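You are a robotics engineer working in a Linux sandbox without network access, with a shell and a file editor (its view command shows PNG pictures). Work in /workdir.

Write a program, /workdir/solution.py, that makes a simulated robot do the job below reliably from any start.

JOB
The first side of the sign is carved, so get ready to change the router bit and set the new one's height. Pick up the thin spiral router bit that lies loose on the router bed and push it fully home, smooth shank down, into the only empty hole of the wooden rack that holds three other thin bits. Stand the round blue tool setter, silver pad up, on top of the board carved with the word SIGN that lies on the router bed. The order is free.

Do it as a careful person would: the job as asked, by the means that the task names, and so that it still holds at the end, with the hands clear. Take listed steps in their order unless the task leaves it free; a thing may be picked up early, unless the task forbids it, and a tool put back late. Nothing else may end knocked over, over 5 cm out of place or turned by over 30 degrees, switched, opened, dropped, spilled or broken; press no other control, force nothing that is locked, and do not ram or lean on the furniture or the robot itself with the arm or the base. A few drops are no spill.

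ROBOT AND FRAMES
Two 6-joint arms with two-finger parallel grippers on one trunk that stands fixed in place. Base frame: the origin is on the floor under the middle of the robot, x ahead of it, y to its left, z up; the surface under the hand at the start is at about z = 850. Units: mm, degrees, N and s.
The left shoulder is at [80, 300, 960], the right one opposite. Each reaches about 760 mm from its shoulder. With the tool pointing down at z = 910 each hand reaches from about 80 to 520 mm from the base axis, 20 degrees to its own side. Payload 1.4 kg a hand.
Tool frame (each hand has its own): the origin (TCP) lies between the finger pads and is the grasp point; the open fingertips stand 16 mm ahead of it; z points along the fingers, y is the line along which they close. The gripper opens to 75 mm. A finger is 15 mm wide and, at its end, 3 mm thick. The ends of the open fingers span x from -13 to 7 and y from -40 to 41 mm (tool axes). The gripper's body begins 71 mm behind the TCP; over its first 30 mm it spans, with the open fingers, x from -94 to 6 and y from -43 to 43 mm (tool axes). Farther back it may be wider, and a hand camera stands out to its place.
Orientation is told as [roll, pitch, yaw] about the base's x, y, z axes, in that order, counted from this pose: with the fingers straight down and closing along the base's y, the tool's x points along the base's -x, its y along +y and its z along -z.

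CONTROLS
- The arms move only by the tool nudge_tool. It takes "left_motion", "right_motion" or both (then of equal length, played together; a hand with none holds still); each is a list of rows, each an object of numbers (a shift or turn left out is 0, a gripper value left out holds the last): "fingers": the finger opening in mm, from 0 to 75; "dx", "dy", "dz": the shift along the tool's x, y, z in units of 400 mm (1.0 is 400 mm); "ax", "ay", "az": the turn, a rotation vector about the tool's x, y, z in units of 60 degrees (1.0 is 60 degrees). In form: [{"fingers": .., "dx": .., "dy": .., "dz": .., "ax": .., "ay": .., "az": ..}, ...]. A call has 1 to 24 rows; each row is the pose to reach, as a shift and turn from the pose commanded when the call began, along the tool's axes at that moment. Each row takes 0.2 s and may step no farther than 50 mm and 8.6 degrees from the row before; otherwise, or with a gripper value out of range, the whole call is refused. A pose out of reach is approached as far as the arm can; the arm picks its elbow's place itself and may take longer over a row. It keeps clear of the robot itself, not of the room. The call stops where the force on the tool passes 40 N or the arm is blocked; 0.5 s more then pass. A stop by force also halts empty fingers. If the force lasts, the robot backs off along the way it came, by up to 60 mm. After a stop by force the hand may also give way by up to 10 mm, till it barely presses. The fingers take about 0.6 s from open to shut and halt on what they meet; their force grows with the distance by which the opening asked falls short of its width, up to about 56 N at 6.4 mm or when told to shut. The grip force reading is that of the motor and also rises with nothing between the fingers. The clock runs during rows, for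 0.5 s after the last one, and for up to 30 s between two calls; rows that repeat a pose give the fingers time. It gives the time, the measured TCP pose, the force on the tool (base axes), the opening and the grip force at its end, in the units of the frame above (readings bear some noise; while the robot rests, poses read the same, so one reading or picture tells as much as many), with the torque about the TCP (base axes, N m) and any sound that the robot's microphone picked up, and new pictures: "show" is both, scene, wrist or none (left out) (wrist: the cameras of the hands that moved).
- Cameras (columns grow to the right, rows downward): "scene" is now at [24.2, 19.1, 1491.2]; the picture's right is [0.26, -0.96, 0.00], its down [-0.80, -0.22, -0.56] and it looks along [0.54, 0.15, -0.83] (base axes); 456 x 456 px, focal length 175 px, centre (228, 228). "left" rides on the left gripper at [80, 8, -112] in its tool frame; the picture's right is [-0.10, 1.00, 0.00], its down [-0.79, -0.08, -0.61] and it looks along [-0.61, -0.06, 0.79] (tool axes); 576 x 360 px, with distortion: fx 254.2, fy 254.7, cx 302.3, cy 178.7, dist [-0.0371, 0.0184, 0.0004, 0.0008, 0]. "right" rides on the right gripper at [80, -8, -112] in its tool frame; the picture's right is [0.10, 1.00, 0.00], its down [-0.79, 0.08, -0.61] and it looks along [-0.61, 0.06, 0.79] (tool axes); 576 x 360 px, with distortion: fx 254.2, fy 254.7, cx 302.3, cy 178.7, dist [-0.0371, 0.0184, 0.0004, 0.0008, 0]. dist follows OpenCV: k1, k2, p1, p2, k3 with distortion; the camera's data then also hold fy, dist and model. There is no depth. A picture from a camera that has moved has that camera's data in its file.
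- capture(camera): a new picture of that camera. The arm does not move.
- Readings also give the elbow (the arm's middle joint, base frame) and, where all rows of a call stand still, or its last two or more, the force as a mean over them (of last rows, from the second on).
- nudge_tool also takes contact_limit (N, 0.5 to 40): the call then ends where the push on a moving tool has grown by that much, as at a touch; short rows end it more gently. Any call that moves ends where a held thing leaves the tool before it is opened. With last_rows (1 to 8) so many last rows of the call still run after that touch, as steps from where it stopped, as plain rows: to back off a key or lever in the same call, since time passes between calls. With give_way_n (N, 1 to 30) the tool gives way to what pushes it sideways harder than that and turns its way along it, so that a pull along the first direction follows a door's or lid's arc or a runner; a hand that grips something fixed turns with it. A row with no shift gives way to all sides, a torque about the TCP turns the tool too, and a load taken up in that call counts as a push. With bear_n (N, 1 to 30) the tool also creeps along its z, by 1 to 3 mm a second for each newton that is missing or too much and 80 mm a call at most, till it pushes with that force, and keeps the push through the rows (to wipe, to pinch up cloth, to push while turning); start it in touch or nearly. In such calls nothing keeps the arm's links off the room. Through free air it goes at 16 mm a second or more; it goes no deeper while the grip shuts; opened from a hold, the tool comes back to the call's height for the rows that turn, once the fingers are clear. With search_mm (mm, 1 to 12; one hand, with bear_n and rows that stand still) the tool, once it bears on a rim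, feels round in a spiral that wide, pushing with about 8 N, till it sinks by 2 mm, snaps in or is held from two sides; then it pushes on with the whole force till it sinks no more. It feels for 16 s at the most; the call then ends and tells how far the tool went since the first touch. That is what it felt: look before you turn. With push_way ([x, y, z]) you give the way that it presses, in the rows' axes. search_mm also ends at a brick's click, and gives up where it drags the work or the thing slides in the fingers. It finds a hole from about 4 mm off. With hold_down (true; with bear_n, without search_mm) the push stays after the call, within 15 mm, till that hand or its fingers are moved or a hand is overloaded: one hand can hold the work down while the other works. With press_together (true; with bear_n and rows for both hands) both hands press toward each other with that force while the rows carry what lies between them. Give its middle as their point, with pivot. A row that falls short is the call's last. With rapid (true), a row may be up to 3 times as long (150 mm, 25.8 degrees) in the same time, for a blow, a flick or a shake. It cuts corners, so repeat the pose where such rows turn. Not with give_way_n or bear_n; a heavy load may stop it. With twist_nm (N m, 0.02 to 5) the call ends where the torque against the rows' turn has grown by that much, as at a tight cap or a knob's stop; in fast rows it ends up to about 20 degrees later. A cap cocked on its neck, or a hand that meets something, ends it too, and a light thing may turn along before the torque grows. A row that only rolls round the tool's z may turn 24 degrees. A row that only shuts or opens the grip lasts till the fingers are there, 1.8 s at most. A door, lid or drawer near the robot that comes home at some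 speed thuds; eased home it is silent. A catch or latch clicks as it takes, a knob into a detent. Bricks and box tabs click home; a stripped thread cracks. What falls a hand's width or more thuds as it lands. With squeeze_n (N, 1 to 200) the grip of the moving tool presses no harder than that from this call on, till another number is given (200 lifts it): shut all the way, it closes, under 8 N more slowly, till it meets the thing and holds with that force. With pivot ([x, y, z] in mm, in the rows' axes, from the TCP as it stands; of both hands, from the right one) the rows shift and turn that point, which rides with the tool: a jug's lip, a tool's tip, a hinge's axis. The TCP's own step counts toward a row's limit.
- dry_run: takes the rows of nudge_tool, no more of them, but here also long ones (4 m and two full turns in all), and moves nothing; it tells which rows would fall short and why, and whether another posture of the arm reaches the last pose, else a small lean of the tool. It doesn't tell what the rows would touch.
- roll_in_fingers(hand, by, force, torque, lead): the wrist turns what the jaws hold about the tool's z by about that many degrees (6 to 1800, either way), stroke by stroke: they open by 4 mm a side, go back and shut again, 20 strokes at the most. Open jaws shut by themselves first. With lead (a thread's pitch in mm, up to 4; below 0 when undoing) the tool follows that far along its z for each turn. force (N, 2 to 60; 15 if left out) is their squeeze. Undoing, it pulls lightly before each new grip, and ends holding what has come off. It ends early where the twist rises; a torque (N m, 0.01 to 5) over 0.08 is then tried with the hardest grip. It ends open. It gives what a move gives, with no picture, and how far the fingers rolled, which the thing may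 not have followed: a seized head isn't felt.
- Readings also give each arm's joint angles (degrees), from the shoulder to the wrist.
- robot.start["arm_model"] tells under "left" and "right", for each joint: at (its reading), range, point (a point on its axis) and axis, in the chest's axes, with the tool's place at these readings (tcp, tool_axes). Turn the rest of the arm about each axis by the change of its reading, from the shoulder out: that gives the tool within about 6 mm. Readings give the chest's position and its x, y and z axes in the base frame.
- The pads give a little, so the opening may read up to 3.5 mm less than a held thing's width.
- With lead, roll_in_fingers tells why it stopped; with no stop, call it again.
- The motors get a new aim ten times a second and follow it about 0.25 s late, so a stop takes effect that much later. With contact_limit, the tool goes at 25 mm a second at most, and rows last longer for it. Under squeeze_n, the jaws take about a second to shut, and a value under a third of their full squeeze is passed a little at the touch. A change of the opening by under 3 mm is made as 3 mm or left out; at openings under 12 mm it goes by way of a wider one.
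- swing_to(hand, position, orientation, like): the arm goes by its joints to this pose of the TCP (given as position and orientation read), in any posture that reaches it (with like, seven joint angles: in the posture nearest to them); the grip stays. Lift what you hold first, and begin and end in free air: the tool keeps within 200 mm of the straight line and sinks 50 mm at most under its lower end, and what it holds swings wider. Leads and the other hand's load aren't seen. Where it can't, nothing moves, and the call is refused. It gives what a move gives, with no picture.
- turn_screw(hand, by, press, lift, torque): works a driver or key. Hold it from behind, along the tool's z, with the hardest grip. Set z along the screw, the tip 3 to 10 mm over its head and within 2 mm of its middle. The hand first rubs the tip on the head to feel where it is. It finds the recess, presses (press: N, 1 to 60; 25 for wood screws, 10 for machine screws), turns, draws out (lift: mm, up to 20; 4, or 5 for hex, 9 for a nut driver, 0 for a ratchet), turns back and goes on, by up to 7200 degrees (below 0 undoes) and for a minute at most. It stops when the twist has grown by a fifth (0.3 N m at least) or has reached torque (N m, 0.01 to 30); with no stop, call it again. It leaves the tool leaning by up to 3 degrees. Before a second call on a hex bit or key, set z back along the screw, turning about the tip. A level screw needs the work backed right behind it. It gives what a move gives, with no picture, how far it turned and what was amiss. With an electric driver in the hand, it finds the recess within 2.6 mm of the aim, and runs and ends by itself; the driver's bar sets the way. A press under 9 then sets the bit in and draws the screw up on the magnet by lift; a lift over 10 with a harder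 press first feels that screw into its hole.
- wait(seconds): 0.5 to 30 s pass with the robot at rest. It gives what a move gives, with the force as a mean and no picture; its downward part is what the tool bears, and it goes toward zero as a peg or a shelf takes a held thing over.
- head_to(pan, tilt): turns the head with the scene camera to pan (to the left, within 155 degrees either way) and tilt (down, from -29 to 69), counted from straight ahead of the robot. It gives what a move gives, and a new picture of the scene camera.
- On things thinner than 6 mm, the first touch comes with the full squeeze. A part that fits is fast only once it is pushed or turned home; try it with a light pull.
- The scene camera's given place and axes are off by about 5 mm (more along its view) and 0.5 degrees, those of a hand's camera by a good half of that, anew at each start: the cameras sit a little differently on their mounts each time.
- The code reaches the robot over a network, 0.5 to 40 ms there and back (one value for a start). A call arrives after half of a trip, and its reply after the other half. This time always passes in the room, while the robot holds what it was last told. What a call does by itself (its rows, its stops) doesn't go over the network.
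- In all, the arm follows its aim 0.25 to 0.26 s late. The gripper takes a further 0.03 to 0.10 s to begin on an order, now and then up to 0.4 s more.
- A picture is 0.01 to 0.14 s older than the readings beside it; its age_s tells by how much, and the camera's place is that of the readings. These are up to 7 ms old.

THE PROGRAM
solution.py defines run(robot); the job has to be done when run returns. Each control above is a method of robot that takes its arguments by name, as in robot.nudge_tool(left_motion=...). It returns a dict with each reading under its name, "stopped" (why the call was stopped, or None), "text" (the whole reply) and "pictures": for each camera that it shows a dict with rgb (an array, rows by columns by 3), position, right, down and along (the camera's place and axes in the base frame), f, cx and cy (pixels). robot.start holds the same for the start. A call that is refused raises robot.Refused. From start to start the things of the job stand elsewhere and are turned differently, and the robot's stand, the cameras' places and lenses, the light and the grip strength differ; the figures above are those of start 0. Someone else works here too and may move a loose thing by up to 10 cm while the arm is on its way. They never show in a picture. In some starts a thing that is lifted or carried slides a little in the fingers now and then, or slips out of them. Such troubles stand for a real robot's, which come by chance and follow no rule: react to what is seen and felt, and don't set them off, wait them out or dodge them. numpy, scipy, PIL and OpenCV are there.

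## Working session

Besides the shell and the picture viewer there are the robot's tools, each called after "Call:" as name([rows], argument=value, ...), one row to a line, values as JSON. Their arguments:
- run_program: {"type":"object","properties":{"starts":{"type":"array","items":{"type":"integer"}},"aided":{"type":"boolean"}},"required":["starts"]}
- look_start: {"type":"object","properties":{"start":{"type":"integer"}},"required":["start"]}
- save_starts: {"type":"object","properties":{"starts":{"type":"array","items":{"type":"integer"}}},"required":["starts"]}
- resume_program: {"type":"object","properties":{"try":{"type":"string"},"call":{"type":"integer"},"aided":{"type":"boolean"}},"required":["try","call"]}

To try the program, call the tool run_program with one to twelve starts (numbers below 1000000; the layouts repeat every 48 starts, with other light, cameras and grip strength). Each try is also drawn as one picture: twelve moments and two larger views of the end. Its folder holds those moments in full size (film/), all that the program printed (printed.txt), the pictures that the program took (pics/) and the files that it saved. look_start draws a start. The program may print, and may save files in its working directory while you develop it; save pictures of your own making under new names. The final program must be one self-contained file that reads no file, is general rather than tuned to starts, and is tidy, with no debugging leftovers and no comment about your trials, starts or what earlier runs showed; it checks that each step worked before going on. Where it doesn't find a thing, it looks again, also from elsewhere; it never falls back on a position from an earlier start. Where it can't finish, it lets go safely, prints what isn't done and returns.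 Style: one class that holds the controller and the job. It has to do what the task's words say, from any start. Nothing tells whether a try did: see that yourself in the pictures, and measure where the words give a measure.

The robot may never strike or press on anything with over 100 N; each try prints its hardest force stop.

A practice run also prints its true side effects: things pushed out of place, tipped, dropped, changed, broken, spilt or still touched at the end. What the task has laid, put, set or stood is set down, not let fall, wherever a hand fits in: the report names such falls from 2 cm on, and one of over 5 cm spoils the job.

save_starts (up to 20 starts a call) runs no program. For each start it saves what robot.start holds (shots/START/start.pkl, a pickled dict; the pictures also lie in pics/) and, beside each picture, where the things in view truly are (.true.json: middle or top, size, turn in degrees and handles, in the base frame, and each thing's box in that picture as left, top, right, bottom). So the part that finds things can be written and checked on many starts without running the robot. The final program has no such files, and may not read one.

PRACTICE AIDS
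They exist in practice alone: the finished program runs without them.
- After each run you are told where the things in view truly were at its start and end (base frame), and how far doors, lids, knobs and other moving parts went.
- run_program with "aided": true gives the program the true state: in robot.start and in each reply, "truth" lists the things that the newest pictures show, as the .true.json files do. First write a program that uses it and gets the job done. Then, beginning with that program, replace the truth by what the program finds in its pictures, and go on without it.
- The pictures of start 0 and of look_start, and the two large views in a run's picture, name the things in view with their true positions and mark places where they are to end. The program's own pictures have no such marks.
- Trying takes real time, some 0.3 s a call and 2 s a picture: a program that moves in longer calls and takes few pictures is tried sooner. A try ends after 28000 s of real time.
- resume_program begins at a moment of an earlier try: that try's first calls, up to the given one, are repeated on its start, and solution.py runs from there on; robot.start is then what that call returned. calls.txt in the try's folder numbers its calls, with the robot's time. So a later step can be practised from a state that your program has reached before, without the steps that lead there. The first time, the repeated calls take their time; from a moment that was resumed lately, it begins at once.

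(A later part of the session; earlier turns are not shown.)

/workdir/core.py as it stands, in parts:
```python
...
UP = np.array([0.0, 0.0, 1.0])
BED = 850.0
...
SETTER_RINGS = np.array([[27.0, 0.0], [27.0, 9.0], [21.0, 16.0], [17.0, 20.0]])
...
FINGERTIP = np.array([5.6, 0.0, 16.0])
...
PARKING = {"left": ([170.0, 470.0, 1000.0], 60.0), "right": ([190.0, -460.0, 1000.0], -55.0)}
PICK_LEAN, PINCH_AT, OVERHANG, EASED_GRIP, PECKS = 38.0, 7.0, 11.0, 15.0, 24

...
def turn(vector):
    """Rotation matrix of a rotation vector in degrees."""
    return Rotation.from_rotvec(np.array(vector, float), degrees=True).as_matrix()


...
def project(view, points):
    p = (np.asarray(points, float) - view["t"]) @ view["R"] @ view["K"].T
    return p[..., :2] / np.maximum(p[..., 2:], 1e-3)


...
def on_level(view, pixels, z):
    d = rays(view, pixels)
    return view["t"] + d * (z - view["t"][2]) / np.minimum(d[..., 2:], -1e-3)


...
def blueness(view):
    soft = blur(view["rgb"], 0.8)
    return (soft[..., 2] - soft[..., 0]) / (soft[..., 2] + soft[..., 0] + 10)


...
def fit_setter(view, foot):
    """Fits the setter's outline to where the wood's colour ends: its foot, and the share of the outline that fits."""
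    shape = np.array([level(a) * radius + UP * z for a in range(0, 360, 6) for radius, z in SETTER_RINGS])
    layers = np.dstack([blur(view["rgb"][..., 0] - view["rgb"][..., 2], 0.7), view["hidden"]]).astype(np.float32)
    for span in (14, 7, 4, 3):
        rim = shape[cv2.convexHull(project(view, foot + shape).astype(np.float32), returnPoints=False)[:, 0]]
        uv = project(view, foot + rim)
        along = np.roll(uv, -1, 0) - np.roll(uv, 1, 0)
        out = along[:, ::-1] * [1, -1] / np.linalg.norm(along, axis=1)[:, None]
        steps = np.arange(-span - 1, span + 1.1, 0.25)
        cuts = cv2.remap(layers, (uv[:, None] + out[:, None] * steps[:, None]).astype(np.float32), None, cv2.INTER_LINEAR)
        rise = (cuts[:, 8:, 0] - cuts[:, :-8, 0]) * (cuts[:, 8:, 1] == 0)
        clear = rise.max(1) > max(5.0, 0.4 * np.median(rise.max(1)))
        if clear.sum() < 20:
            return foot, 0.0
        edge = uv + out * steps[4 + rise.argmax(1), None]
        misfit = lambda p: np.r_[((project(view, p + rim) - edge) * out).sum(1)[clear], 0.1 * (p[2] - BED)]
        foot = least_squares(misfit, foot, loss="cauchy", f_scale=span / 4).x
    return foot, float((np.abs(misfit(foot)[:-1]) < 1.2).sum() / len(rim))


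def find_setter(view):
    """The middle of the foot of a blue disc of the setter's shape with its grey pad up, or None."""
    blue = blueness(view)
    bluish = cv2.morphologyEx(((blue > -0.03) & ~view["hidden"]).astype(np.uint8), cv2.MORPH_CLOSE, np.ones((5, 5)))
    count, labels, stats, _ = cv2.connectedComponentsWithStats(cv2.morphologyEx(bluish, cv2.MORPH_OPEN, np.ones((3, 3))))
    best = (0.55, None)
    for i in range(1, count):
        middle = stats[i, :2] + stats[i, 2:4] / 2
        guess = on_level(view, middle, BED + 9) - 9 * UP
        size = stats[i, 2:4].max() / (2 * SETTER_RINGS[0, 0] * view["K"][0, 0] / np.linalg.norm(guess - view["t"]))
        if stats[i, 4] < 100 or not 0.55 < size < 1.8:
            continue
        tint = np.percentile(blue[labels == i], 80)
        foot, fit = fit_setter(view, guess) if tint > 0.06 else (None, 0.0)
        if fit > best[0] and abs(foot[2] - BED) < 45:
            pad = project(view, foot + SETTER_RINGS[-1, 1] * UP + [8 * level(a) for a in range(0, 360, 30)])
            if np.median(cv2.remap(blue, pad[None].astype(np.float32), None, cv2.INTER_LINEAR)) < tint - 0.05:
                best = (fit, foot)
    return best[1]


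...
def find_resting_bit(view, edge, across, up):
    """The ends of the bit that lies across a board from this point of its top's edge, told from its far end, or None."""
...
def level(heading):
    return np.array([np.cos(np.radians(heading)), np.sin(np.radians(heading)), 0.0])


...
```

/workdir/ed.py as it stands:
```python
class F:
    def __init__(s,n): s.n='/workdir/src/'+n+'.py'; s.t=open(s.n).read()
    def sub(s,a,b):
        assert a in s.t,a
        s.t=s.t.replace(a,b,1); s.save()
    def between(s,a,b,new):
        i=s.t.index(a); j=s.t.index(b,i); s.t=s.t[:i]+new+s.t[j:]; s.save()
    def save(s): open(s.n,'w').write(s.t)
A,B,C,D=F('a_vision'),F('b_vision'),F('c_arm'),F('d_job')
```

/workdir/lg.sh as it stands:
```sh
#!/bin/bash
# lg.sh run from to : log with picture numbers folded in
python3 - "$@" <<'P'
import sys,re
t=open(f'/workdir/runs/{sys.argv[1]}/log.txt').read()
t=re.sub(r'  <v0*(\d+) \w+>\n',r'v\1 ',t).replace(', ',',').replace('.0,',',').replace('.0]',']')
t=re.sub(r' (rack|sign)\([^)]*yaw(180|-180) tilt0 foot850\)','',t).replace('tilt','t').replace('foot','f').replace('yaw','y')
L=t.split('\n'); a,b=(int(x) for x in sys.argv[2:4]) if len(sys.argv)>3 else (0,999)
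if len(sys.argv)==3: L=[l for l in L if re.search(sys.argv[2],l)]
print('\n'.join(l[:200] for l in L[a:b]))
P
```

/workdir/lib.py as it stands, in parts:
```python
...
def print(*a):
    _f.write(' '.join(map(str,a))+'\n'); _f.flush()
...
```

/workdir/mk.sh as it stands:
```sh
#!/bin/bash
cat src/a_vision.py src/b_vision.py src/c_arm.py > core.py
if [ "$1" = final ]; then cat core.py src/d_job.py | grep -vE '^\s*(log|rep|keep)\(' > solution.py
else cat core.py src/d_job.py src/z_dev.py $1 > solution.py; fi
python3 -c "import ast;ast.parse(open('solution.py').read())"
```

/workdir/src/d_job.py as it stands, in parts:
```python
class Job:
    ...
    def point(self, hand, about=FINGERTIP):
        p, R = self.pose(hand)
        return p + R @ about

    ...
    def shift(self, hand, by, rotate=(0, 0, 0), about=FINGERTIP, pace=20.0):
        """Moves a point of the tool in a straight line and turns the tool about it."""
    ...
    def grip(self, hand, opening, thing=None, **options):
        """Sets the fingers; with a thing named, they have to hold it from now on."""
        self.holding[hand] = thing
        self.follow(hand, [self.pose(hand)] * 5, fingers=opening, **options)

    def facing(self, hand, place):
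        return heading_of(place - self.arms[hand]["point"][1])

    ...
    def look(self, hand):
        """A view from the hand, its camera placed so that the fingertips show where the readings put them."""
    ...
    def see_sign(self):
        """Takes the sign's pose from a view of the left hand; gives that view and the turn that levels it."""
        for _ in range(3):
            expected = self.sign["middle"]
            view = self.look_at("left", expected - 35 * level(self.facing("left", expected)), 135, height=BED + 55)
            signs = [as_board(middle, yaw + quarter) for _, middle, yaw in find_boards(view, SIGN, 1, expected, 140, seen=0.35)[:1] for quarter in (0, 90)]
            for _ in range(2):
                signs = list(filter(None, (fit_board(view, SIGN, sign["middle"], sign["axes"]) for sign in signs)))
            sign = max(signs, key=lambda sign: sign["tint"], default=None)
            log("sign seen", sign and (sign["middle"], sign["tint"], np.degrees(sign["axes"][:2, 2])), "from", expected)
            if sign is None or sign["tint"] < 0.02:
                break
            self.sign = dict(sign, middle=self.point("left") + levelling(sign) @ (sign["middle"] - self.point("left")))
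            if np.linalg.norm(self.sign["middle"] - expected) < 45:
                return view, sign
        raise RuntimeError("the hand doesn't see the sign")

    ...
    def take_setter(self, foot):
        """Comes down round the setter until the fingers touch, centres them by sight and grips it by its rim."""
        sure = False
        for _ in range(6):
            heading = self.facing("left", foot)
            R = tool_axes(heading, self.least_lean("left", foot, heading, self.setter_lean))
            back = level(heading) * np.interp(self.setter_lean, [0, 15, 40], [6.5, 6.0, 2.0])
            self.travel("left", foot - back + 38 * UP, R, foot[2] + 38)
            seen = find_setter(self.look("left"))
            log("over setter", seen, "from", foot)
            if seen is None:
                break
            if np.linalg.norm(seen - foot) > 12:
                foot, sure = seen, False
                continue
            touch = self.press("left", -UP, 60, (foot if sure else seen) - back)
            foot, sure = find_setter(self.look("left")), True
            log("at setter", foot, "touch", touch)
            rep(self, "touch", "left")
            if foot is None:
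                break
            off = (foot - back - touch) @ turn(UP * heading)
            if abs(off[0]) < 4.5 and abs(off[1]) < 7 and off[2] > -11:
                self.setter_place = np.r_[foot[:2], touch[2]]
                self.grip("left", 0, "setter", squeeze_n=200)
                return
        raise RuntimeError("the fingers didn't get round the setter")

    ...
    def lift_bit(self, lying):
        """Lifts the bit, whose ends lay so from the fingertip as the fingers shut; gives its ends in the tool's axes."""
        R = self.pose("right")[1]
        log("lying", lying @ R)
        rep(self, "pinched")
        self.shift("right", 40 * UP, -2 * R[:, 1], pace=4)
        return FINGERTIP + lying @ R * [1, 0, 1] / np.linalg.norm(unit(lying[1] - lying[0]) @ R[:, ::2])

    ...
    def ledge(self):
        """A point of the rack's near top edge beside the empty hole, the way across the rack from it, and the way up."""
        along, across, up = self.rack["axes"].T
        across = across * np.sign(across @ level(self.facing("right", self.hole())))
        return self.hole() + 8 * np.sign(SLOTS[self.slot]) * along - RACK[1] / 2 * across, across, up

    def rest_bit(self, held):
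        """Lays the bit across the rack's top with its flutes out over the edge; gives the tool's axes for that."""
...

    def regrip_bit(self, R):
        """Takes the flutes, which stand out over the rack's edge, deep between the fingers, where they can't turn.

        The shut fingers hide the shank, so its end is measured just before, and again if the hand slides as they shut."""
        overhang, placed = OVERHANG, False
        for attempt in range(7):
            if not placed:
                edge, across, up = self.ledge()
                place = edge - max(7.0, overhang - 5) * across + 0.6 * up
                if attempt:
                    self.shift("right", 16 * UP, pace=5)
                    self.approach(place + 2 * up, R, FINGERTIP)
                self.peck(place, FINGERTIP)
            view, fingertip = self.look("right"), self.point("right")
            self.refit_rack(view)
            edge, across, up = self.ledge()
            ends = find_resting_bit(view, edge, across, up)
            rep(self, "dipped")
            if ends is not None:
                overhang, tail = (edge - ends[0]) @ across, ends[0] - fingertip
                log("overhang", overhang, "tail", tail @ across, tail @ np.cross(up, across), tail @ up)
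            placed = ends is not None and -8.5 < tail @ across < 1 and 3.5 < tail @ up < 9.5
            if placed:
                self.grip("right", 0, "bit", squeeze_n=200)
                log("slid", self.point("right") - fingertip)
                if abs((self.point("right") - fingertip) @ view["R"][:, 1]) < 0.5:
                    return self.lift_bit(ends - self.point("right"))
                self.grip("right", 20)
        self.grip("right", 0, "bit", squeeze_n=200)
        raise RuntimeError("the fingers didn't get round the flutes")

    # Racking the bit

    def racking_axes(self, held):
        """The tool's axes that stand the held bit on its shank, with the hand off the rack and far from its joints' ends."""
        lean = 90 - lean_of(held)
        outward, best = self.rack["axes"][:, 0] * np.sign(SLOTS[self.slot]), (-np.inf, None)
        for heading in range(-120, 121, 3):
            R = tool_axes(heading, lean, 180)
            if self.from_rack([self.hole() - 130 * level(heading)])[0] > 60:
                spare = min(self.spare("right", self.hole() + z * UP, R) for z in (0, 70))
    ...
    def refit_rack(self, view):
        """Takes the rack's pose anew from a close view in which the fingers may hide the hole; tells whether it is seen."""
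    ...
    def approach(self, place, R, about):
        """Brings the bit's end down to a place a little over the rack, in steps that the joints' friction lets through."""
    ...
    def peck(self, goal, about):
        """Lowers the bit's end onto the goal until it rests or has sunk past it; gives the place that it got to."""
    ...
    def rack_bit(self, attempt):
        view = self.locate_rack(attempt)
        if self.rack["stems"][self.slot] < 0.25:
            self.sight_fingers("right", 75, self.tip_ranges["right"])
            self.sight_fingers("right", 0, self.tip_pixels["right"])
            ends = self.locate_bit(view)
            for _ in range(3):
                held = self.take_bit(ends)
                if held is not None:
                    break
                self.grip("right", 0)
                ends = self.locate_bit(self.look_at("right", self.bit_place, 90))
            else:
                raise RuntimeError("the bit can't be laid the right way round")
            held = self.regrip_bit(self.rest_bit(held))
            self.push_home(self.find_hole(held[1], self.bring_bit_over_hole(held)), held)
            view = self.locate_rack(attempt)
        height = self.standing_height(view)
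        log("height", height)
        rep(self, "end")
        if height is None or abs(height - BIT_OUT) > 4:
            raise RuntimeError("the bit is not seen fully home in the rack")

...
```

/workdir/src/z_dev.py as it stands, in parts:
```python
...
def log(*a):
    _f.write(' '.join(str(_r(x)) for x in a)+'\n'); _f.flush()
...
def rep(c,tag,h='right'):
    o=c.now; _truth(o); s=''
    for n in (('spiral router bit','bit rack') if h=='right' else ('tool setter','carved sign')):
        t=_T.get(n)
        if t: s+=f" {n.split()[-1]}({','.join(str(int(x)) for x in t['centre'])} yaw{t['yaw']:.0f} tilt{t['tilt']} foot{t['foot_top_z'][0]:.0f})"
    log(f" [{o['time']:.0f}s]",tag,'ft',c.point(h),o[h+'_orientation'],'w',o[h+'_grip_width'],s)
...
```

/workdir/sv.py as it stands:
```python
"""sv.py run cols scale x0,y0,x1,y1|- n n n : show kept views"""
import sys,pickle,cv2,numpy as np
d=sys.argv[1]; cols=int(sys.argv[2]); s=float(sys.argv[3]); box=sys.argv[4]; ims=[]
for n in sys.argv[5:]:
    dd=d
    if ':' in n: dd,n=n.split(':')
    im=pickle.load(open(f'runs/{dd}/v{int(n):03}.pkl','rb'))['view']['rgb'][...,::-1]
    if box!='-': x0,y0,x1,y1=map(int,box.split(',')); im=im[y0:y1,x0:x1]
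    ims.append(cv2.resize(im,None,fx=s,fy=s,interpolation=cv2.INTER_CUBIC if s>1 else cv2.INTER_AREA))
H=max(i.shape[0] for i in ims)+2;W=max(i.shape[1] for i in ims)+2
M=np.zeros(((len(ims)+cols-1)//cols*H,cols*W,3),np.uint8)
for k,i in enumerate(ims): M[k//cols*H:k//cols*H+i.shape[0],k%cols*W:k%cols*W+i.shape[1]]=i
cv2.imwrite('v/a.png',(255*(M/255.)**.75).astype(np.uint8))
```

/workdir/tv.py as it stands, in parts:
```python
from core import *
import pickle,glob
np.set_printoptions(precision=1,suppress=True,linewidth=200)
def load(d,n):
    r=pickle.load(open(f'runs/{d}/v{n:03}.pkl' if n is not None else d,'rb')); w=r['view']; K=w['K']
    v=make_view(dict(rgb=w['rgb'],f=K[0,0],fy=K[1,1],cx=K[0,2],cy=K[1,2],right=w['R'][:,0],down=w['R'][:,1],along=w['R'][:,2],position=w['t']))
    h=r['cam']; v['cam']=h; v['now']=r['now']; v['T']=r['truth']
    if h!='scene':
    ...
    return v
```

```bash
cd /workdir && cat > /tmp/e.py <<'E'
from ed import *
A.sub('38.0, 7.0, 11.0, 15.0, 24','38.0, 7.0, 13.0, 15.0, 24')
D.between('    def regrip_bit(', '    # Racking the bit', '''    def regrip_bit(self, R):
        """Takes the flutes, which stand out over the rack's edge, deep between the fingers, where they can't turn.

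        Gives the bit's ends in the tool's axes, and whether they stood out far enough for more than a pinch. The shut
        fingers hide the shank, so its end is measured just before, and again if the hand slides as they shut."""
        overhang, gap = OVERHANG, 10.0
        for attempt in range(7):
            view, fingertip = self.look("right"), self.point("right")
            self.refit_rack(view)
            edge, across, up = self.ledge()
            ends = find_resting_bit(view, edge, across, up)
            rep(self, "dipped")
            if ends is not None:
                overhang, tail, depth = (edge - ends[0]) @ across, (ends[0] - fingertip) @ across, (ends[0] - fingertip) @ up
                log("overhang", overhang, "tail", tail, (ends[0] - fingertip) @ np.cross(up, across), depth)
                deep = -8.5 < tail < 1.2 * depth - 5 and 3.5 < depth < 9.5
                if deep or (overhang < 7.5 and tail < -3 and depth > 0.5):
                    self.grip("right", 0, "bit", squeeze_n=200)
                    log("slid", self.point("right") - fingertip)
                    if not deep or abs((self.point("right") - fingertip) @ view["R"][:, 1]) < 0.5:
                        return self.lift_bit(ends - self.point("right")), deep
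                    self.grip("right", 20)
                    continue
                gap += 2.0 * (attempt > 0 and depth < 4.5)
            before = overhang - PINCH_AT if overhang < 7.5 else np.clip(gap, overhang - 5, overhang + 1)
            place = edge - before * across + 0.6 * up
            self.shift("right", 16 * UP, pace=5)
            self.approach(place + 2 * up, R, FINGERTIP)
            self.peck(place, FINGERTIP)
        self.grip("right", 0, "bit", squeeze_n=200)
        raise RuntimeError("the fingers didn't get round the flutes")

    def hold_bit_fast(self, held):
        for _ in range(3):
            held, deep = self.regrip_bit(self.rest_bit(held))
            if deep:
                return held
        raise RuntimeError("the fingers didn't get round the flutes")

''')
D.sub('held = self.regrip_bit(self.rest_bit(held))\n            self.push','held = self.hold_bit_fast(held)\n            self.push')
E
python3 /tmp/e.py; ./mk.sh; ./lg.sh 038_start23 0 34 | cut -c1-190; echo; ./lg.sh 038_start26 0 30 | cut -c1-190; echo;  ./lg.sh 038_start25 0 8 | cut -c1-190
```

```text
v1 signs [[0.046,[567.9,294.1,862],105],[0.012,[431.8,544.3,862],0]] spots [[472,4,850],[668,124,850]]
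range 0.767 147.017
v2 sign seen [[566.4,282.7,866.4],0.053,[-3.53,0.1]] from [567.9,294.1,862]
range 0.969 146.78
v3 range 0.96 146.794
v4 setter seen [476.9,-17.1,858.1] from [472,4,850]
lean 20
range 0.868 147.3
v5 over setter None from [476.9,-17.1,858.1]
TROUBLE the fingers didn't get round the setter
 [29s] trouble ft [472.6,-14.5,895.4] [-0.3,-19.9,-38.4] w 75.0  setter(568,-7,858 y-64 t0 f850) sign(556,287,856 y104 t0 f850)
v6 signs [[0.044,[567.9,294.1,862],105],[0.011,[431.8,544.3,862],0]] spots [[564,0,850],[664,124,850]]
range 0.768 146.568
v7 sign seen [[567,284.1,865.4],0.053,[-3.43,-0.02]] from [567.9,294.1,862]
setter off the middle [-273.9,62.2,0]
 [45s] checked ft [497.8,294.9,992.9] [0,-15.1,-0.6] w 75.0  setter(568,-7,858 y-64 t0 f850) sign(556,287,856 y104 t0 f850)
range 0.779 146.911
v8 setter seen [575.6,-22.5,863] from [564,0,850]
lean 38
range 0.844 147.562
v9 over setter [569.6,-16.5,861.5] from [575.6,-22.5,863]
   press 3.0 [8.6,1.3,3.7,3,2.7,1.6,2.7,1.4,-0.1,-0.2,0.3,0.1,0.2]
range 0.562 146.565
v10 at setter None touch [569.2,-16.1,861.7]
 [66s] touch ft [569.2,-16.1,861.7] [0.1,-38.1,-32.9] w 75.0  setter(568,-7,858 y-64 t0 f850) sign(556,287,856 y104 t0 f850)
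TROUBLE the fingers didn't get round the setter
 [66s] trouble ft [569.2,-16.1,861.7] [0.1,-38.1,-32.9] w 75.0  setter(568,-7,858 y-64 t0 f850) sign(556,287,856 y104 t0 f850)
v11 signs [[0.046,[567.9,294.1,862],105],[0.013,[435.1,555.5,862],175]] spots [[568,-4,850],[672,124,850]]
range 0.767 146.572
v12 sign seen [[567.7,283.3,865.8],0.054,[-3.61,0.01]] from [567.9,294.1,862]
setter off the middle [-273.8,62.2,0]
 [83s] checked ft [497.4,294.5,993.8] [-0.3,-15,-0.9] w 75.0  setter(568,-7,858 y-64 t0 f850) sign(556,287,856 y104 t0 f850)
range 0.699 147.585
v13 setter seen [571.9,-21,862.1] from [568,-4,850]

v1 signs [[0.063,[542.3,458.6,862],85],[0.013,[355.1,-293,862],40]] spots [[568,124,850],[672,188,850]]
range 0.887 141.583
v2 sign seen [[532.4,425.2,861.9],0.05,[0.43,5.55]] from [542.3,458.6,862]
range 0.965 142.438
v3 range 0.787 141.104
v4 setter seen [569.8,107.8,842.3] from [568,124,850]
lean 26
range 0.837 142.258
v5 over setter None from [569.8,107.8,842.3]
TROUBLE the fingers didn't get round the setter
 [30s] trouble ft [566.8,109.3,881.7] [-0.2,-26.2,-21.1] w 75.1  setter(526,161,858 y116 t0 f850) sign(533,435,856 y-94 t0 f850)
v6 signs [[0.059,[542.3,458.6,862],85],[0.014,[346.4,-290.3,862],130]] spots [[520,176,850],[668,188,850]]
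range 0.969 142.006
v7 sign seen [[535.7,427.1,857.8],0.051,[0.48,5.58]] from [542.3,458.6,862]
range 0.984 142.42
v8 setter seen [523.3,155.9,841.6] from [520,176,850]
lean 16
range 0.922 142.604
v9 over setter [523.5,159.5,844.7] from [523.3,155.9,841.6]
   press 3.0 [2.7,1.5,1.2,2.9,3.6,2.4,3.4,2,3,1.4,0.2,0.3]
range 0.486 133.759
v10 at setter [526,163.6,844.8] touch [518.1,160.6,851.1]
 [64s] touch ft [518.1,160.6,851.1] [-0.5,-16.3,-18.5] w 74.8  setter(526,161,858 y116 t0 f850) sign(533,435,856 y-94 t0 f850)
 [65s] gripped ft [519.1,161.6,850] [-0.1,-16.5,-18.5] w 53.0  setter(523,156,858 y115 t0 f850) sign(533,435,856 y-94 t0 f850)
TROUBLE the left arm stopped: stopped in row 3 (left hand): the held thing left the tool; the commanded pose is now the measured one
 [67s] trouble ft [517.5,161,883.7] [-0.4,-15.4,-18.6] w 0.0  setter(517,158,858 y112 t0 f850) sign(533,435,856 y-94 t0 f850)
v11 signs [[0.063,[550,457.9,862],85],[0.011,[355.1,-293.5,862],25]] spots [[520,168,850],[440,600,850],[672,184,850]]
range 0.969 141.512
v12 sign seen [[536.5,426.9,858.6],0.051,[0.31,5.35]] from [550,457.9,862]
range 0.675 141.389

v1 signs [[0.051,[413.1,436.7,862],25],[0.012,[749.6,114.2,862],90]] spots [[512,124,850],[628,228,850]]
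range 0.837 151.699
v2 sign seen [[416.1,440.7,815.4],0.029,[-15.85,2.78]] from [413.1,436.7,862]
range 0.775 151.963
v3 sign seen [[393.5,426.3,853.9],0.035,[1.57,1.84]] from [365.3,449.6,810.2]
range 0.904 151.161
v4 sign seen [[355.8,365.9,912.3],0.02,[-3.92,0.36]] from [395.9,429.1,855.3]
TROUBLE the hand doesn't see the sign
```

```bash
cd /workdir && python3 sv.py 038_start25 3 1 - 2 3 4 038_start23:9 038_start23:10 038_start26:10; ./lg.sh 038_start25 8 24 | cut -c1-170
```

```text
 [22s] trouble ft [357.3,413.9,993.2] [0,-3.4,22.5] w 75.0  setter(507,122,858 y124 t0 f850) sign(397,431,856 y-154 t0 f850)
v5 signs [[0.05,[413.1,436.7,862],25],[0.012,[534.6,106.5,862],90]] spots [[508,128,850],[620,228,850]]
range 0.815 151.045
v6 sign seen [[415.2,439.9,817.9],0.03,[-14.02,2.18]] from [413.1,436.7,862]
range 0.836 150.757
v7 sign seen [[391.8,426.3,856.6],0.037,[1.81,1.57]] from [370.5,446.8,813]
range 0.905 151.148
v8 sign seen [[390.9,424.5,856.8],0.039,[1.78,1.07]] from [394.4,428.6,858.2]
setter off the middle [-36.5,-307.2,0]
 [39s] checked ft [354,413,992.9] [0,-2.5,22.5] w 75.0  setter(507,122,858 y124 t0 f850) sign(397,431,856 y-154 t0 f850)
range 0.755 151.277
v9 setter seen [505.6,127,838.9] from [508,128,850]
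lean 12
range 0.979 151.954
v10 over setter [507.2,125.5,845] from [505.6,127,838.9]
   press 3.0 [5.1,2.6,1.6,3.8,3.5,4.6,3,1.2,2.5,0.1,0.3,0.2,0.2]
```

View /workdir/v/a.png

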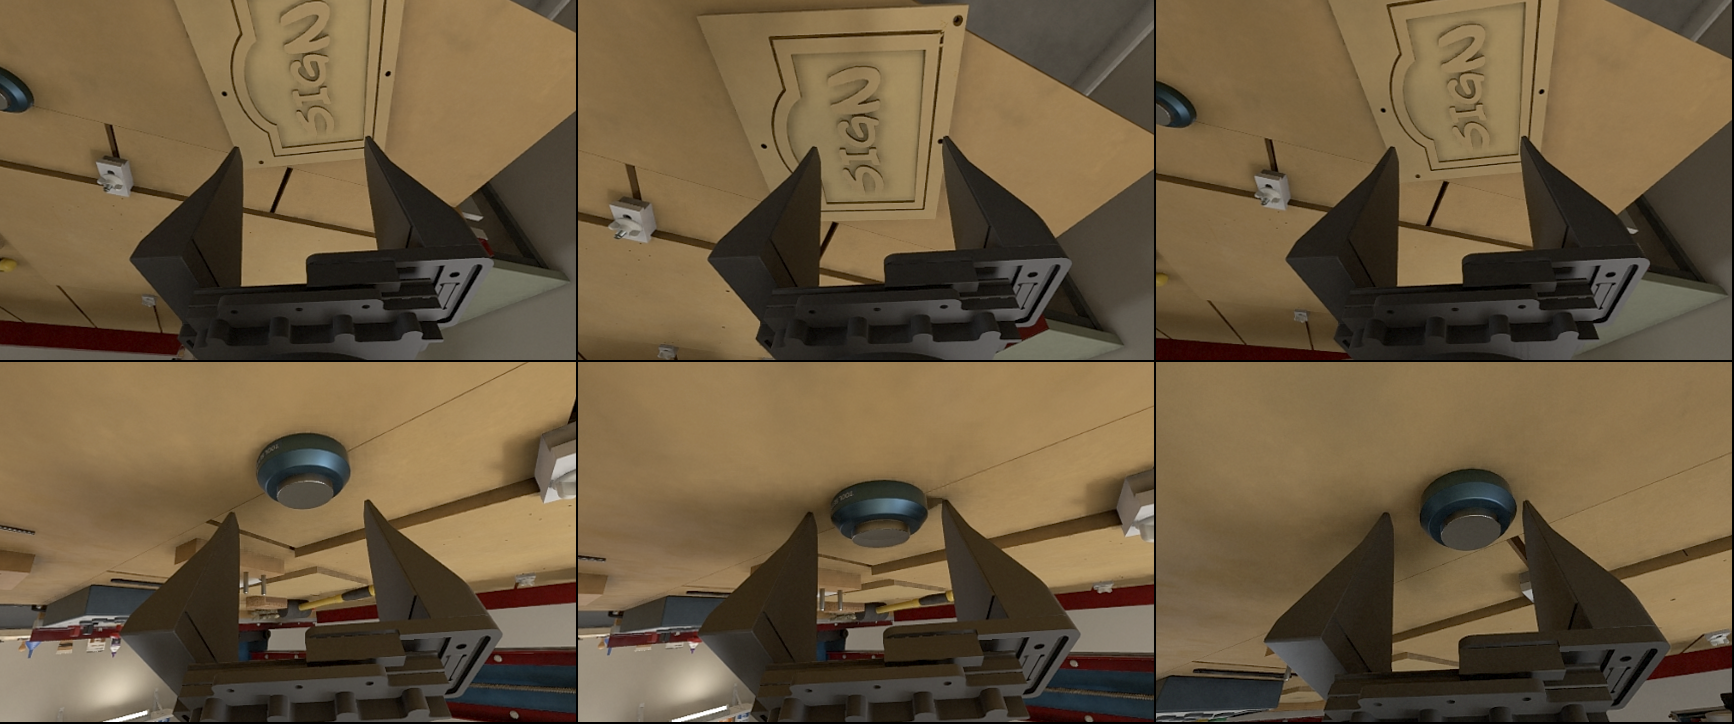

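```bash
cd /workdir && cat > t40.py <<'E'
from tv import *
import re
def dbg(view):
    blue = blueness(view)
    bluish = cv2.morphologyEx(((blue > -0.03) & ~view["hidden"]).astype(np.uint8), cv2.MORPH_CLOSE, np.ones((5, 5)))
    count, labels, stats, _ = cv2.connectedComponentsWithStats(cv2.morphologyEx(bluish, cv2.MORPH_OPEN, np.ones((3, 3))))
    for i in range(1, count):
        middle = stats[i, :2] + stats[i, 2:4] / 2
        guess = on_level(view, middle, BED + 9) - 9 * UP
        size = stats[i, 2:4].max() / (2 * SETTER_RINGS[0, 0] * view["K"][0, 0] / np.linalg.norm(guess - view["t"]))
        if stats[i,4]<1000 or abs(middle[0]-300)>80 or middle[1]>200: continue
        tint = np.percentile(blue[labels == i], 80)
        foot, fit = fit_setter(view, guess)
        pad = project(view, foot + SETTER_RINGS[-1, 1] * UP + [8 * level(a) for a in range(0, 360, 30)])
        print('   ',stats[i],'size %.2f tint %.2f fit %.2f'%(size,tint,fit),guess,foot,np.median(cv2.remap(blue, pad[None].astype(np.float32), None, cv2.INTER_LINEAR)),view['ft'])
for f in sorted(glob.glob('runs/*/log.txt')):
    t=open(f).read().split('\n')
    for i,l in enumerate(t):
        if l.startswith('at setter None'):
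            n=int(re.search(r'<v(\d+)',t[i-1]).group(1)); print(f,n); v=load(f.split('/')[1],n); dbg(v); print('   now',find_setter(v))
E
python3 t40.py
```

```text
runs/020_start0/log.txt 6
    [ 249  127  100   31 2061] size 0.95 tint 0.11 fit 0.88 [617.3 185.4 850. ] [623.  183.8 852.5] -0.20298268 [636.4 181.9 851.2]
   now [623.  183.8 852.5]
runs/020_start22/log.txt 8
    [ 258  103   90   84 3343] size 0.96 tint 0.21 fit 0.70 [304.2  43.3 850. ] [307.9  37.3 846.1] -0.13803379 [306.2  38.9 851. ]
   now [307.9  37.3 846.1]
runs/038_start23/log.txt 10
    [ 257  133   90   41 2073] size 1.12 tint 0.20 fit 0.61 [586.3 -28.7 850. ] [567.3 -15.5 860.4] -0.14715025 [569.2 -16.1 861.7]
   now [567.3 -15.5 860.4]
```

```bash
cd /workdir && cat > /tmp/e.py <<'E'
from ed import *
B.sub('for span in (14, 7, 4, 3):','for span in (14, 10, 7, 5, 4, 3):')
D.sub('expected - 35 * level(self.facing("left", expected)), 135','expected - 55 * level(self.facing("left", expected)), 135')
D.sub('''            sign = max(signs, key=lambda sign: sign["tint"], default=None)
''','''            sign = max(signs, key=lambda sign: sign["tint"], default=None)
''')
E
python3 /tmp/e.py; ./mk.sh; python3 t40.py; cat > t41.py <<'E'
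from tv import *
import re,core
fits=[]
_f=core.fit_setter
def fs(v,g):
    r=_f(v,g); fits.append(r[1]); return r
core.fit_setter=fs
for f in sorted(glob.glob('runs/03[0-9]*/log.txt')):
    t=open(f).read().split('\n'); o=[]
    for i,l in enumerate(t):
        if l.startswith(('at setter','over setter')):
            n=int(re.search(r'<v(\d+)',t[i-1]).group(1)); v=load(f.split('/')[1],n); fits.clear(); r=core.find_setter(v); o.append('%s%.2f'%(l[0],max(fits,default=0)))
    if o: print(f.split('/')[1],*o)
E
python3 t41.py
```

```text
runs/020_start0/log.txt 6
    [ 249  127  100   31 2061] size 0.95 tint 0.11 fit 0.89 [617.3 185.4 850. ] [623.  183.8 852.5] -0.20277181 [636.4 181.9 851.2]
   now [623.  183.8 852.5]
runs/020_start22/log.txt 8
    [ 258  103   90   84 3343] size 0.96 tint 0.21 fit 0.72 [304.2  43.3 850. ] [307.8  37.5 846.3] -0.13851936 [306.2  38.9 851. ]
   now [307.8  37.5 846.3]
runs/038_start23/log.txt 10
    [ 257  133   90   41 2073] size 1.12 tint 0.20 fit 0.58 [586.3 -28.7 850. ] [567.3 -15.3 860.4] -0.14704545 [569.2 -16.1 861.7]
   now [567.3 -15.3 860.4]
030_start10 o0.94 a0.88 o0.71 a0.81 o0.82 a0.76 o0.79 a0.73 o0.82 a0.75 o0.81 a0.77 o0.82 a0.76 o0.81 a0.77 o0.82 a0.77 o0.82 a0.78 o0.81 a0.74 o0.87 a0.77 o0.84 a0.75 o0.71 a0.75
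030_start11 o0.97 a0.92
030_start12 o0.94 a0.91 o0.73 o0.95 a0.89
030_start13 o0.97 o0.97 a0.98 o0.98 a1.00
030_start14 o0.52 o0.89 a0.92
030_start17 o0.94 a0.77
030_start43 o0.95 a0.91
030_start6 o0.92 a0.97
038_start19 o0.88 a0.86
038_start23 o0.50 o0.86 a0.58 o0.91 a0.59
038_start24 o0.95 a0.89
038_start25 o0.91 a0.92
038_start26 o0.00 o0.83 a0.83 o0.91 a0.76
038_start27 o0.92 a0.91
```

```bash
cd /workdir && cat > /tmp/e.py <<'E'
from ed import *
B.sub('''def find_setter(view):
    """The middle of the foot of a blue disc of the setter's shape with its grey pad up, or None."""''','''def find_setter(view, least_fit=0.55):
    """The middle of the foot of a blue disc of the setter's shape with its grey pad up, or None."""''')
B.sub('best = (0.55, None)\n    for i in range(1, count):\n        middle','best = (least_fit, None)\n    for i in range(1, count):\n        middle')
D.sub('foot, sure = find_setter(self.look("left")), True','foot, sure = find_setter(self.look("left"), 0.4), True')
E
python3 /tmp/e.py; ./mk.sh
```

```text
(no output)
```

Call:
run_program(starts=[25,27,10,28,30,31], aided=true)

```text
start 25: the program ran to its end; ended at 520 s after 476 calls; force stops 0; side effects: none; picture: runs/039_start25/film.png
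truly, at the start (base frame, mm): spiral router bit middle [419.0, -130.0, 852.0], turned 90.0 degrees; front bit rack hole top [430.0, -228.0, 854.0], turned 180.0 degrees; tool setter middle [507.0, 122.0, 858.0], turned 124.0 degrees; carved sign middle [397.0, 431.0, 856.0], turned -154.0 degrees; fine router bit middle [430.0, -312.0, 873.0], turned 180.0 degrees; ball-nose router bit middle [430.0, -284.0, 873.0], turned 180.0 degrees; bit rack middle [430.0, -270.0, 860.0], turned 180.0 degrees; engraving router bit middle [430.0, -256.0, 873.0], turned 180.0 degrees; tool setter pad middle [507.0, 122.0, 868.0], slid to -0.0 (shut 0.0, open 3.0); hold-down clamp middle [611.0, 221.0, 860.0], turned 91.0 degrees; collet spanner middle [623.0, -298.0, 852.0], turned 0.0 degrees; down jog key middle [566.0, -458.0, 903.0], slid to -0.0 (shut 0.0, open 3.0); right jog key middle [595.0, -430.0, 903.0], slid to -0.0 (shut 0.0, open 3.0); up jog key middle [622.0, -458.0, 903.0], slid to -0.0 (shut 0.0, open 3.0); locating pin middle [560.0, -75.0, 876.0], turned -90.0 degrees; program dial middle [585.0, -515.0, 909.0], turned to 180.0 degrees (shut 0.0, open 180.0)
truly, at the end (base frame, mm): front bit rack hole top [429.0, -226.0, 854.0], turned -180.0 degrees; tool setter middle [397.0, 429.0, 870.0], turned 169.0 degrees; carved sign middle [397.0, 431.0, 856.0], turned -154.0 degrees; tool setter pad middle [397.0, 429.0, 880.0], slid to -0.0 (shut 0.0, open 3.0); fine router bit middle [430.0, -310.0, 873.0], turned 178.0 degrees; ball-nose router bit middle [429.0, -282.0, 873.0], turned 179.0 degrees; bit rack middle [429.0, -268.0, 860.0], turned -180.0 degrees; down jog key middle [566.0, -458.0, 903.0], slid to -0.0 (shut 0.0, open 3.0); forward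 jog key middle [570.0, -403.0, 903.0], slid to -0.0 (shut 0.0, open 3.0); program dial middle [585.0, -515.0, 909.0], turned to 180.0 degrees (shut 0.0, open 180.0); right jog key middle [595.0, -430.0, 903.0], slid to -0.0 (shut 0.0, open 3.0); left jog key middle [595.0, -376.0, 903.0], slid to -0.0 (shut 0.0, open 3.0); power switch middle [585.0, -605.0, 909.0], turned to 0.0 degrees (shut 0.0, open 90.0); up jog key middle [622.0, -458.0, 903.0], slid to -0.0 (shut 0.0, open 3.0); back jog key middle [620.0, -403.0, 903.0], slid to -0.0 (shut 0.0, open 3.0)
truly, parts that move: tool setter pad slides from 0 (shut) to 3 (open) mm: -0 at the start, -0 to -0 on the way, -0 at the end; down jog key slides from 0 (shut) to 3 (open) mm: -0 at the start, -0 to -0 on the way, -0 at the end; right jog key slides from 0 (shut) to 3 (open) mm: -0 at the start, -0 to -0 on the way, -0 at the end; up jog key slides from 0 (shut) to 3 (open) mm: -0 at the start, -0 to -0 on the way, -0 at the end; program dial turns from 0 (shut) to 180 (open) degrees: 180 at the start, 180 to 180 on the way, 180 at the end; forward jog key slides from 0 (shut) to 3 (open) mm: -0 at the start, -0 to -0 on the way, -0 at the end; power switch turns from 0 (shut) to 90 (open) degrees: 0 at the start, 0 to 0 on the way, 0 at the end; back jog key slides from 0 (shut) to 3 (open) mm: -0 at the start, -0 to -0 on the way, -0 at the end

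start 27: the program ran to its end; ended at 263 s after 233 calls; force stops 0; side effects: none; picture: runs/039_start27/film.png
truly, at the start (base frame, mm): spiral router bit middle [469.0, -180.0, 852.0], turned 90.0 degrees; front bit rack hole top [480.0, -278.0, 854.0], turned 180.0 degrees; tool setter middle [501.0, 85.0, 858.0], turned -166.0 degrees; carved sign middle [499.0, 422.0, 856.0], turned -158.0 degrees; engraving router bit middle [480.0, -306.0, 873.0], turned 180.0 degrees; bit rack middle [480.0, -320.0, 860.0], turned 180.0 degrees; ball-nose router bit middle [480.0, -334.0, 873.0], turned 180.0 degrees; tool setter pad middle [501.0, 85.0, 868.0], slid to -0.0 (shut 0.0, open 3.0); forward jog key middle [620.0, -453.0, 903.0], slid to -0.0 (shut 0.0, open 3.0); left jog key middle [645.0, -426.0, 903.0], slid to -0.0 (shut 0.0, open 3.0); locating pin middle [610.0, -125.0, 876.0], turned -90.0 degrees; collet spanner middle [673.0, -348.0, 852.0], turned 0.0 degrees; hold-down clamp middle [661.0, 171.0, 860.0], turned 91.0 degrees; down jog key middle [616.0, -508.0, 903.0], slid to -0.0 (shut 0.0, open 3.0); locating pin middle [640.0, -125.0, 876.0], turned -90.0 degrees; right jog key middle [645.0, -480.0, 903.0], slid to -0.0 (shut 0.0, open 3.0)
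truly, at the end (base frame, mm): front bit rack hole top [481.0, -280.0, 854.0], turned 180.0 degrees; tool setter middle [501.0, 418.0, 870.0], turned -120.0 degrees; carved sign middle [499.0, 422.0, 856.0], turned -158.0 degrees; fine router bit middle [480.0, -364.0, 873.0], turned 180.0 degrees; ball-nose router bit middle [480.0, -336.0, 873.0], turned 180.0 degrees; bit rack middle [480.0, -322.0, 860.0], turned 180.0 degrees; engraving router bit middle [480.0, -308.0, 873.0], turned 180.0 degrees; tool setter pad middle [501.0, 418.0, 880.0], slid to -0.0 (shut 0.0, open 3.0); down jog key middle [616.0, -508.0, 903.0], slid to -0.0 (shut 0.0, open 3.0); forward jog key middle [620.0, -453.0, 903.0], slid to -0.0 (shut 0.0, open 3.0)
truly, parts that move: tool setter pad slides from 0 (shut) to 3 (open) mm: -0 at the start, -0 to -0 on the way, -0 at the end; forward jog key slides from 0 (shut) to 3 (open) mm: -0 at the start, -0 to -0 on the way, -0 at the end; left jog key slides from 0 (shut) to 3 (open) mm: -0 at the start, -0 to -0 on the way, -0 at the end; down jog key slides from 0 (shut) to 3 (open) mm: -0 at the start, -0 to -0 on the way, -0 at the end; right jog key slides from 0 (shut) to 3 (open) mm: -0 at the start, -0 to -0 on the way, -0 at the end; back jog key slides from 0 (shut) to 3 (open) mm: -0 at the start, -0 to -0 on the way, -0 at the end; home key slides from 0 (shut) to 3 (open) mm: -0 at the start, -0 to -0 on the way, -0 at the end; program dial turns from 0 (shut) to 180 (open) degrees: 180 at the start, 180 to 180 on the way, 180 at the end

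start 10: the program ran to its end; ended at 256 s after 231 calls; force stops 0; side effects: none; picture: runs/039_start10/film.png
truly, at the start (base frame, mm): spiral router bit middle [469.0, -180.0, 852.0], turned 90.0 degrees; front bit rack hole top [480.0, -278.0, 854.0], turned 180.0 degrees; tool setter middle [347.0, 77.0, 858.0], turned 142.0 degrees; carved sign middle [452.0, 405.0, 856.0], turned -118.0 degrees; engraving router bit middle [480.0, -306.0, 873.0], turned 180.0 degrees; bit rack middle [480.0, -320.0, 860.0], turned 180.0 degrees; ball-nose router bit middle [480.0, -334.0, 873.0], turned 180.0 degrees; tool setter pad middle [347.0, 77.0, 868.0], slid to -0.0 (shut 0.0, open 3.0); forward jog key middle [620.0, -453.0, 903.0], slid to -0.0 (shut 0.0, open 3.0); locating pin middle [610.0, -125.0, 876.0], turned -90.0 degrees; left jog key middle [645.0, -426.0, 903.0], slid to -0.0 (shut 0.0, open 3.0); collet spanner middle [673.0, -348.0, 852.0], turned 0.0 degrees; hold-down clamp middle [661.0, 171.0, 860.0], turned 91.0 degrees; locating pin middle [640.0, -125.0, 876.0], turned -90.0 degrees; down jog key middle [616.0, -508.0, 903.0], slid to -0.0 (shut 0.0, open 3.0); right jog key middle [645.0, -480.0, 903.0], slid to -0.0 (shut 0.0, open 3.0)
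truly, at the end (base frame, mm): spiral router bit middle [482.0, -279.0, 873.0], turned -177.0 degrees; front bit rack hole top [482.0, -279.0, 854.0], turned 179.0 degrees; tool setter middle [456.0, 404.0, 870.0], turned -156.0 degrees; carved sign middle [452.0, 405.0, 856.0], turned -118.0 degrees; tool setter pad middle [456.0, 404.0, 880.0], slid to -0.0 (shut 0.0, open 3.0); fine router bit middle [481.0, -363.0, 873.0], turned 179.0 degrees; ball-nose router bit middle [481.0, -335.0, 873.0], turned 179.0 degrees; bit rack middle [481.0, -321.0, 860.0], turned 179.0 degrees; engraving router bit middle [482.0, -307.0, 873.0], turned 179.0 degrees; down jog key middle [616.0, -508.0, 903.0], slid to -0.0 (shut 0.0, open 3.0); forward jog key middle [620.0, -453.0, 903.0], slid to -0.0 (shut 0.0, open 3.0)
truly, parts that move: tool setter pad slides from 0 (shut) to 3 (open) mm: -0 at the start, -0 to -0 on the way, -0 at the end; forward jog key slides from 0 (shut) to 3 (open) mm: -0 at the start, -0 to -0 on the way, -0 at the end; left jog key slides from 0 (shut) to 3 (open) mm: -0 at the start, -0 to -0 on the way, -0 at the end; down jog key slides from 0 (shut) to 3 (open) mm: -0 at the start, -0 to -0 on the way, -0 at the end; right jog key slides from 0 (shut) to 3 (open) mm: -0 at the start, -0 to -0 on the way, -0 at the end; back jog key slides from 0 (shut) to 3 (open) mm: -0 at the start, -0 to -0 on the way, -0 at the end; home key slides from 0 (shut) to 3 (open) mm: -0 at the start, -0 to -0 on the way, -0 at the end; up jog key slides from 0 (shut) to 3 (open) mm: -0 at the start, -0 to -0 on the way, -0 at the end

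start 28: the program ran to its end; ended at 329 s after 300 calls; force stops 0; side effects: none; picture: runs/039_start28/film.png
truly, at the start (base frame, mm): front bit rack hole top [480.0, -328.0, 854.0], turned 180.0 degrees; tool setter middle [479.0, 29.0, 858.0], turned -52.0 degrees; carved sign middle [555.0, 321.0, 856.0], turned -81.0 degrees; bit rack middle [480.0, -370.0, 860.0], turned 180.0 degrees; tool setter pad middle [479.0, 29.0, 868.0], slid to -0.0 (shut 0.0, open 3.0); pin block middle [655.0, -175.0, 860.0], turned -90.0 degrees; collet spanner middle [673.0, -398.0, 852.0], turned 0.0 degrees; forward jog key middle [620.0, -503.0, 903.0], slid to -0.0 (shut 0.0, open 3.0); left jog key middle [645.0, -476.0, 903.0], slid to -0.0 (shut 0.0, open 3.0); wing nut middle [659.0, 121.0, 876.0], turned -90.0 degrees; hold-down clamp middle [661.0, 121.0, 860.0], turned 91.0 degrees; clamp bolt middle [659.0, 121.0, 863.0], turned -90.0 degrees; down jog key middle [616.0, -558.0, 903.0], slid to -0.0 (shut 0.0, open 3.0); right jog key middle [645.0, -530.0, 903.0], slid to -0.0 (shut 0.0, open 3.0); back jog key middle [670.0, -503.0, 903.0], slid to -0.0 (shut 0.0, open 3.0); marker pen middle [744.0, -278.0, 859.0], turned -84.0 degrees
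truly, at the end (base frame, mm): spiral router bit middle [481.0, -330.0, 873.0], turned 179.0 degrees; front bit rack hole top [480.0, -330.0, 854.0], turned -180.0 degrees; tool setter middle [562.0, 313.0, 870.0], turned -17.0 degrees; carved sign middle [555.0, 321.0, 856.0], turned -81.0 degrees; fine router bit middle [481.0, -414.0, 873.0], turned -180.0 degrees; ball-nose router bit middle [481.0, -386.0, 873.0], turned -180.0 degrees; engraving router bit middle [481.0, -358.0, 873.0], turned -180.0 degrees; bit rack middle [481.0, -372.0, 860.0], turned -180.0 degrees; tool setter pad middle [562.0, 313.0, 880.0], slid to -0.0 (shut 0.0, open 3.0)
truly, parts that move: tool setter pad slides from 0 (shut) to 3 (open) mm: -0 at the start, -0 to -0 on the way, -0 at the end; forward jog key slides from 0 (shut) to 3 (open) mm: -0 at the start, -0 to -0 on the way, -0 at the end; left jog key slides from 0 (shut) to 3 (open) mm: -0 at the start, -0 to -0 on the way, -0 at the end; down jog key slides from 0 (shut) to 3 (open) mm: -0 at the start, -0 to -0 on the way, -0 at the end; right jog key slides from 0 (shut) to 3 (open) mm: -0 at the start, -0 to -0 on the way, -0 at the end; back jog key slides from 0 (shut) to 3 (open) mm: -0 at the start, -0 to -0 on the way, -0 at the end; up jog key slides from 0 (shut) to 3 (open) mm: -0 at the start, -0 to -0 on the way, -0 at the end; program dial turns from 0 (shut) to 180 (open) degrees: 180 at the start, 180 to 180 on the way, 180 at the end

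start 30: the program ran to its end; ended at 697 s after 661 calls; force stops 0; side effects: none; picture: runs/039_start30/film.png
truly, at the start (base frame, mm): spiral router bit middle [469.0, -180.0, 852.0], turned 90.0 degrees; front bit rack hole top [480.0, -278.0, 854.0], turned 180.0 degrees; tool setter middle [504.0, 187.0, 858.0], turned -14.0 degrees; carved sign middle [449.0, 417.0, 856.0], turned 49.0 degrees; engraving router bit middle [480.0, -306.0, 873.0], turned 180.0 degrees; bit rack middle [480.0, -320.0, 860.0], turned 180.0 degrees; ball-nose router bit middle [480.0, -334.0, 873.0], turned 180.0 degrees; tool setter pad middle [504.0, 187.0, 868.0], slid to -0.0 (shut 0.0, open 3.0); forward jog key middle [620.0, -453.0, 903.0], slid to -0.0 (shut 0.0, open 3.0); left jog key middle [645.0, -426.0, 903.0], slid to -0.0 (shut 0.0, open 3.0); locating pin middle [610.0, -125.0, 876.0], turned -90.0 degrees; collet spanner middle [673.0, -348.0, 852.0], turned 0.0 degrees; hold-down clamp middle [661.0, 171.0, 860.0], turned 91.0 degrees; down jog key middle [616.0, -508.0, 903.0], slid to -0.0 (shut 0.0, open 3.0); locating pin middle [640.0, -125.0, 876.0], turned -90.0 degrees; right jog key middle [645.0, -480.0, 903.0], slid to -0.0 (shut 0.0, open 3.0)
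truly, at the end (base frame, mm): spiral router bit middle [477.0, -277.0, 873.0], turned -127.0 degrees; front bit rack hole top [476.0, -277.0, 854.0], turned -178.0 degrees; tool setter middle [452.0, 420.0, 870.0], turned 27.0 degrees; carved sign middle [449.0, 417.0, 856.0], turned 49.0 degrees; tool setter pad middle [452.0, 420.0, 880.0], slid to -0.0 (shut 0.0, open 3.0); fine router bit middle [480.0, -361.0, 873.0], turned -179.0 degrees; ball-nose router bit middle [479.0, -333.0, 873.0], turned -178.0 degrees; engraving router bit middle [477.0, -305.0, 873.0], turned -178.0 degrees; bit rack middle [478.0, -319.0, 860.0], turned -178.0 degrees; down jog key middle [616.0, -508.0, 903.0], slid to -0.0 (shut 0.0, open 3.0); forward jog key middle [620.0, -453.0, 903.0], slid to -0.0 (shut 0.0, open 3.0)
truly, parts that move: tool setter pad slides from 0 (shut) to 3 (open) mm: -0 at the start, -0 to -0 on the way, -0 at the end; forward jog key slides from 0 (shut) to 3 (open) mm: -0 at the start, -0 to -0 on the way, -0 at the end; left jog key slides from 0 (shut) to 3 (open) mm: -0 at the start, -0 to -0 on the way, -0 at the end; down jog key slides from 0 (shut) to 3 (open) mm: -0 at the start, -0 to -0 on the way, -0 at the end; right jog key slides from 0 (shut) to 3 (open) mm: -0 at the start, -0 to -0 on the way, -0 at the end; home key slides from 0 (shut) to 3 (open) mm: -0 at the start, -0 to -0 on the way, -0 at the end; up jog key slides from 0 (shut) to 3 (open) mm: -0 at the start, -0 to -0 on the way, -0 at the end; program dial turns from 0 (shut) to 180 (open) degrees: 180 at the start, 180 to 180 on the way, 180 at the end

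start 31: the program ran to its end; ended at 338 s after 304 calls; force stops 0; side effects: none; picture: runs/039_start31/film.png
truly, at the start (base frame, mm): spiral router bit middle [519.0, -230.0, 852.0], turned 90.0 degrees; tool setter middle [508.0, 84.0, 858.0], turned 122.0 degrees; carved sign middle [547.0, 388.0, 856.0], turned -126.0 degrees; bit rack middle [530.0, -370.0, 860.0], turned 180.0 degrees; tool setter pad middle [508.0, 84.0, 868.0], slid to -0.0 (shut 0.0, open 3.0); pin block middle [705.0, -175.0, 860.0], turned -90.0 degrees; forward jog key middle [670.0, -503.0, 903.0], slid to -0.0 (shut 0.0, open 3.0); collet spanner middle [723.0, -398.0, 852.0], turned 0.0 degrees; locating pin middle [720.0, -175.0, 876.0], turned -90.0 degrees; wing nut middle [709.0, 121.0, 876.0], turned -90.0 degrees; hold-down clamp middle [711.0, 121.0, 860.0], turned 91.0 degrees; clamp bolt middle [709.0, 121.0, 863.0], turned -90.0 degrees; down jog key middle [666.0, -558.0, 903.0], slid to -0.0 (shut 0.0, open 3.0); marker pen middle [794.0, -278.0, 859.0], turned -84.0 degrees; program dial middle [685.0, -615.0, 909.0], turned to 180.0 degrees (shut 0.0, open 180.0)
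truly, at the end (base frame, mm): spiral router bit middle [527.0, -331.0, 873.0], turned 176.0 degrees; front bit rack hole top [526.0, -331.0, 854.0], turned -178.0 degrees; tool setter middle [555.0, 379.0, 870.0], turned 162.0 degrees; carved sign middle [547.0, 388.0, 856.0], turned -126.0 degrees; fine router bit middle [529.0, -415.0, 873.0], turned -178.0 degrees; ball-nose router bit middle [528.0, -387.0, 873.0], turned -178.0 degrees; engraving router bit middle [527.0, -359.0, 873.0], turned -178.0 degrees; bit rack middle [528.0, -373.0, 860.0], turned -178.0 degrees; tool setter pad middle [556.0, 378.0, 879.0], slid to -0.0 (shut 0.0, open 3.0)
truly, parts that move: tool setter pad slides from 0 (shut) to 3 (open) mm: -0 at the start, -0 to -0 on the way, -0 at the end; forward jog key slides from 0 (shut) to 3 (open) mm: -0 at the start, -0 to -0 on the way, -0 at the end; down jog key slides from 0 (shut) to 3 (open) mm: -0 at the start, -0 to -0 on the way, -0 at the end; program dial turns from 0 (shut) to 180 (open) degrees: 180 at the start, 180 to 180 on the way, 180 at the end; home key slides from 0 (shut) to 3 (open) mm: -0 at the start, -0 to -0 on the way, -0 at the end; pause key slides from 0 (shut) to 3 (open) mm: -0 at the start, -0 to -0 on the way, -0 at the end; start key slides from 0 (shut) to 3 (open) mm: -0 at the start, -0 to -0 on the way, -0 at the end; power switch turns from 0 (shut) to 90 (open) degrees: 0 at the start, 0 to 0 on the way, 0 at the end
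```

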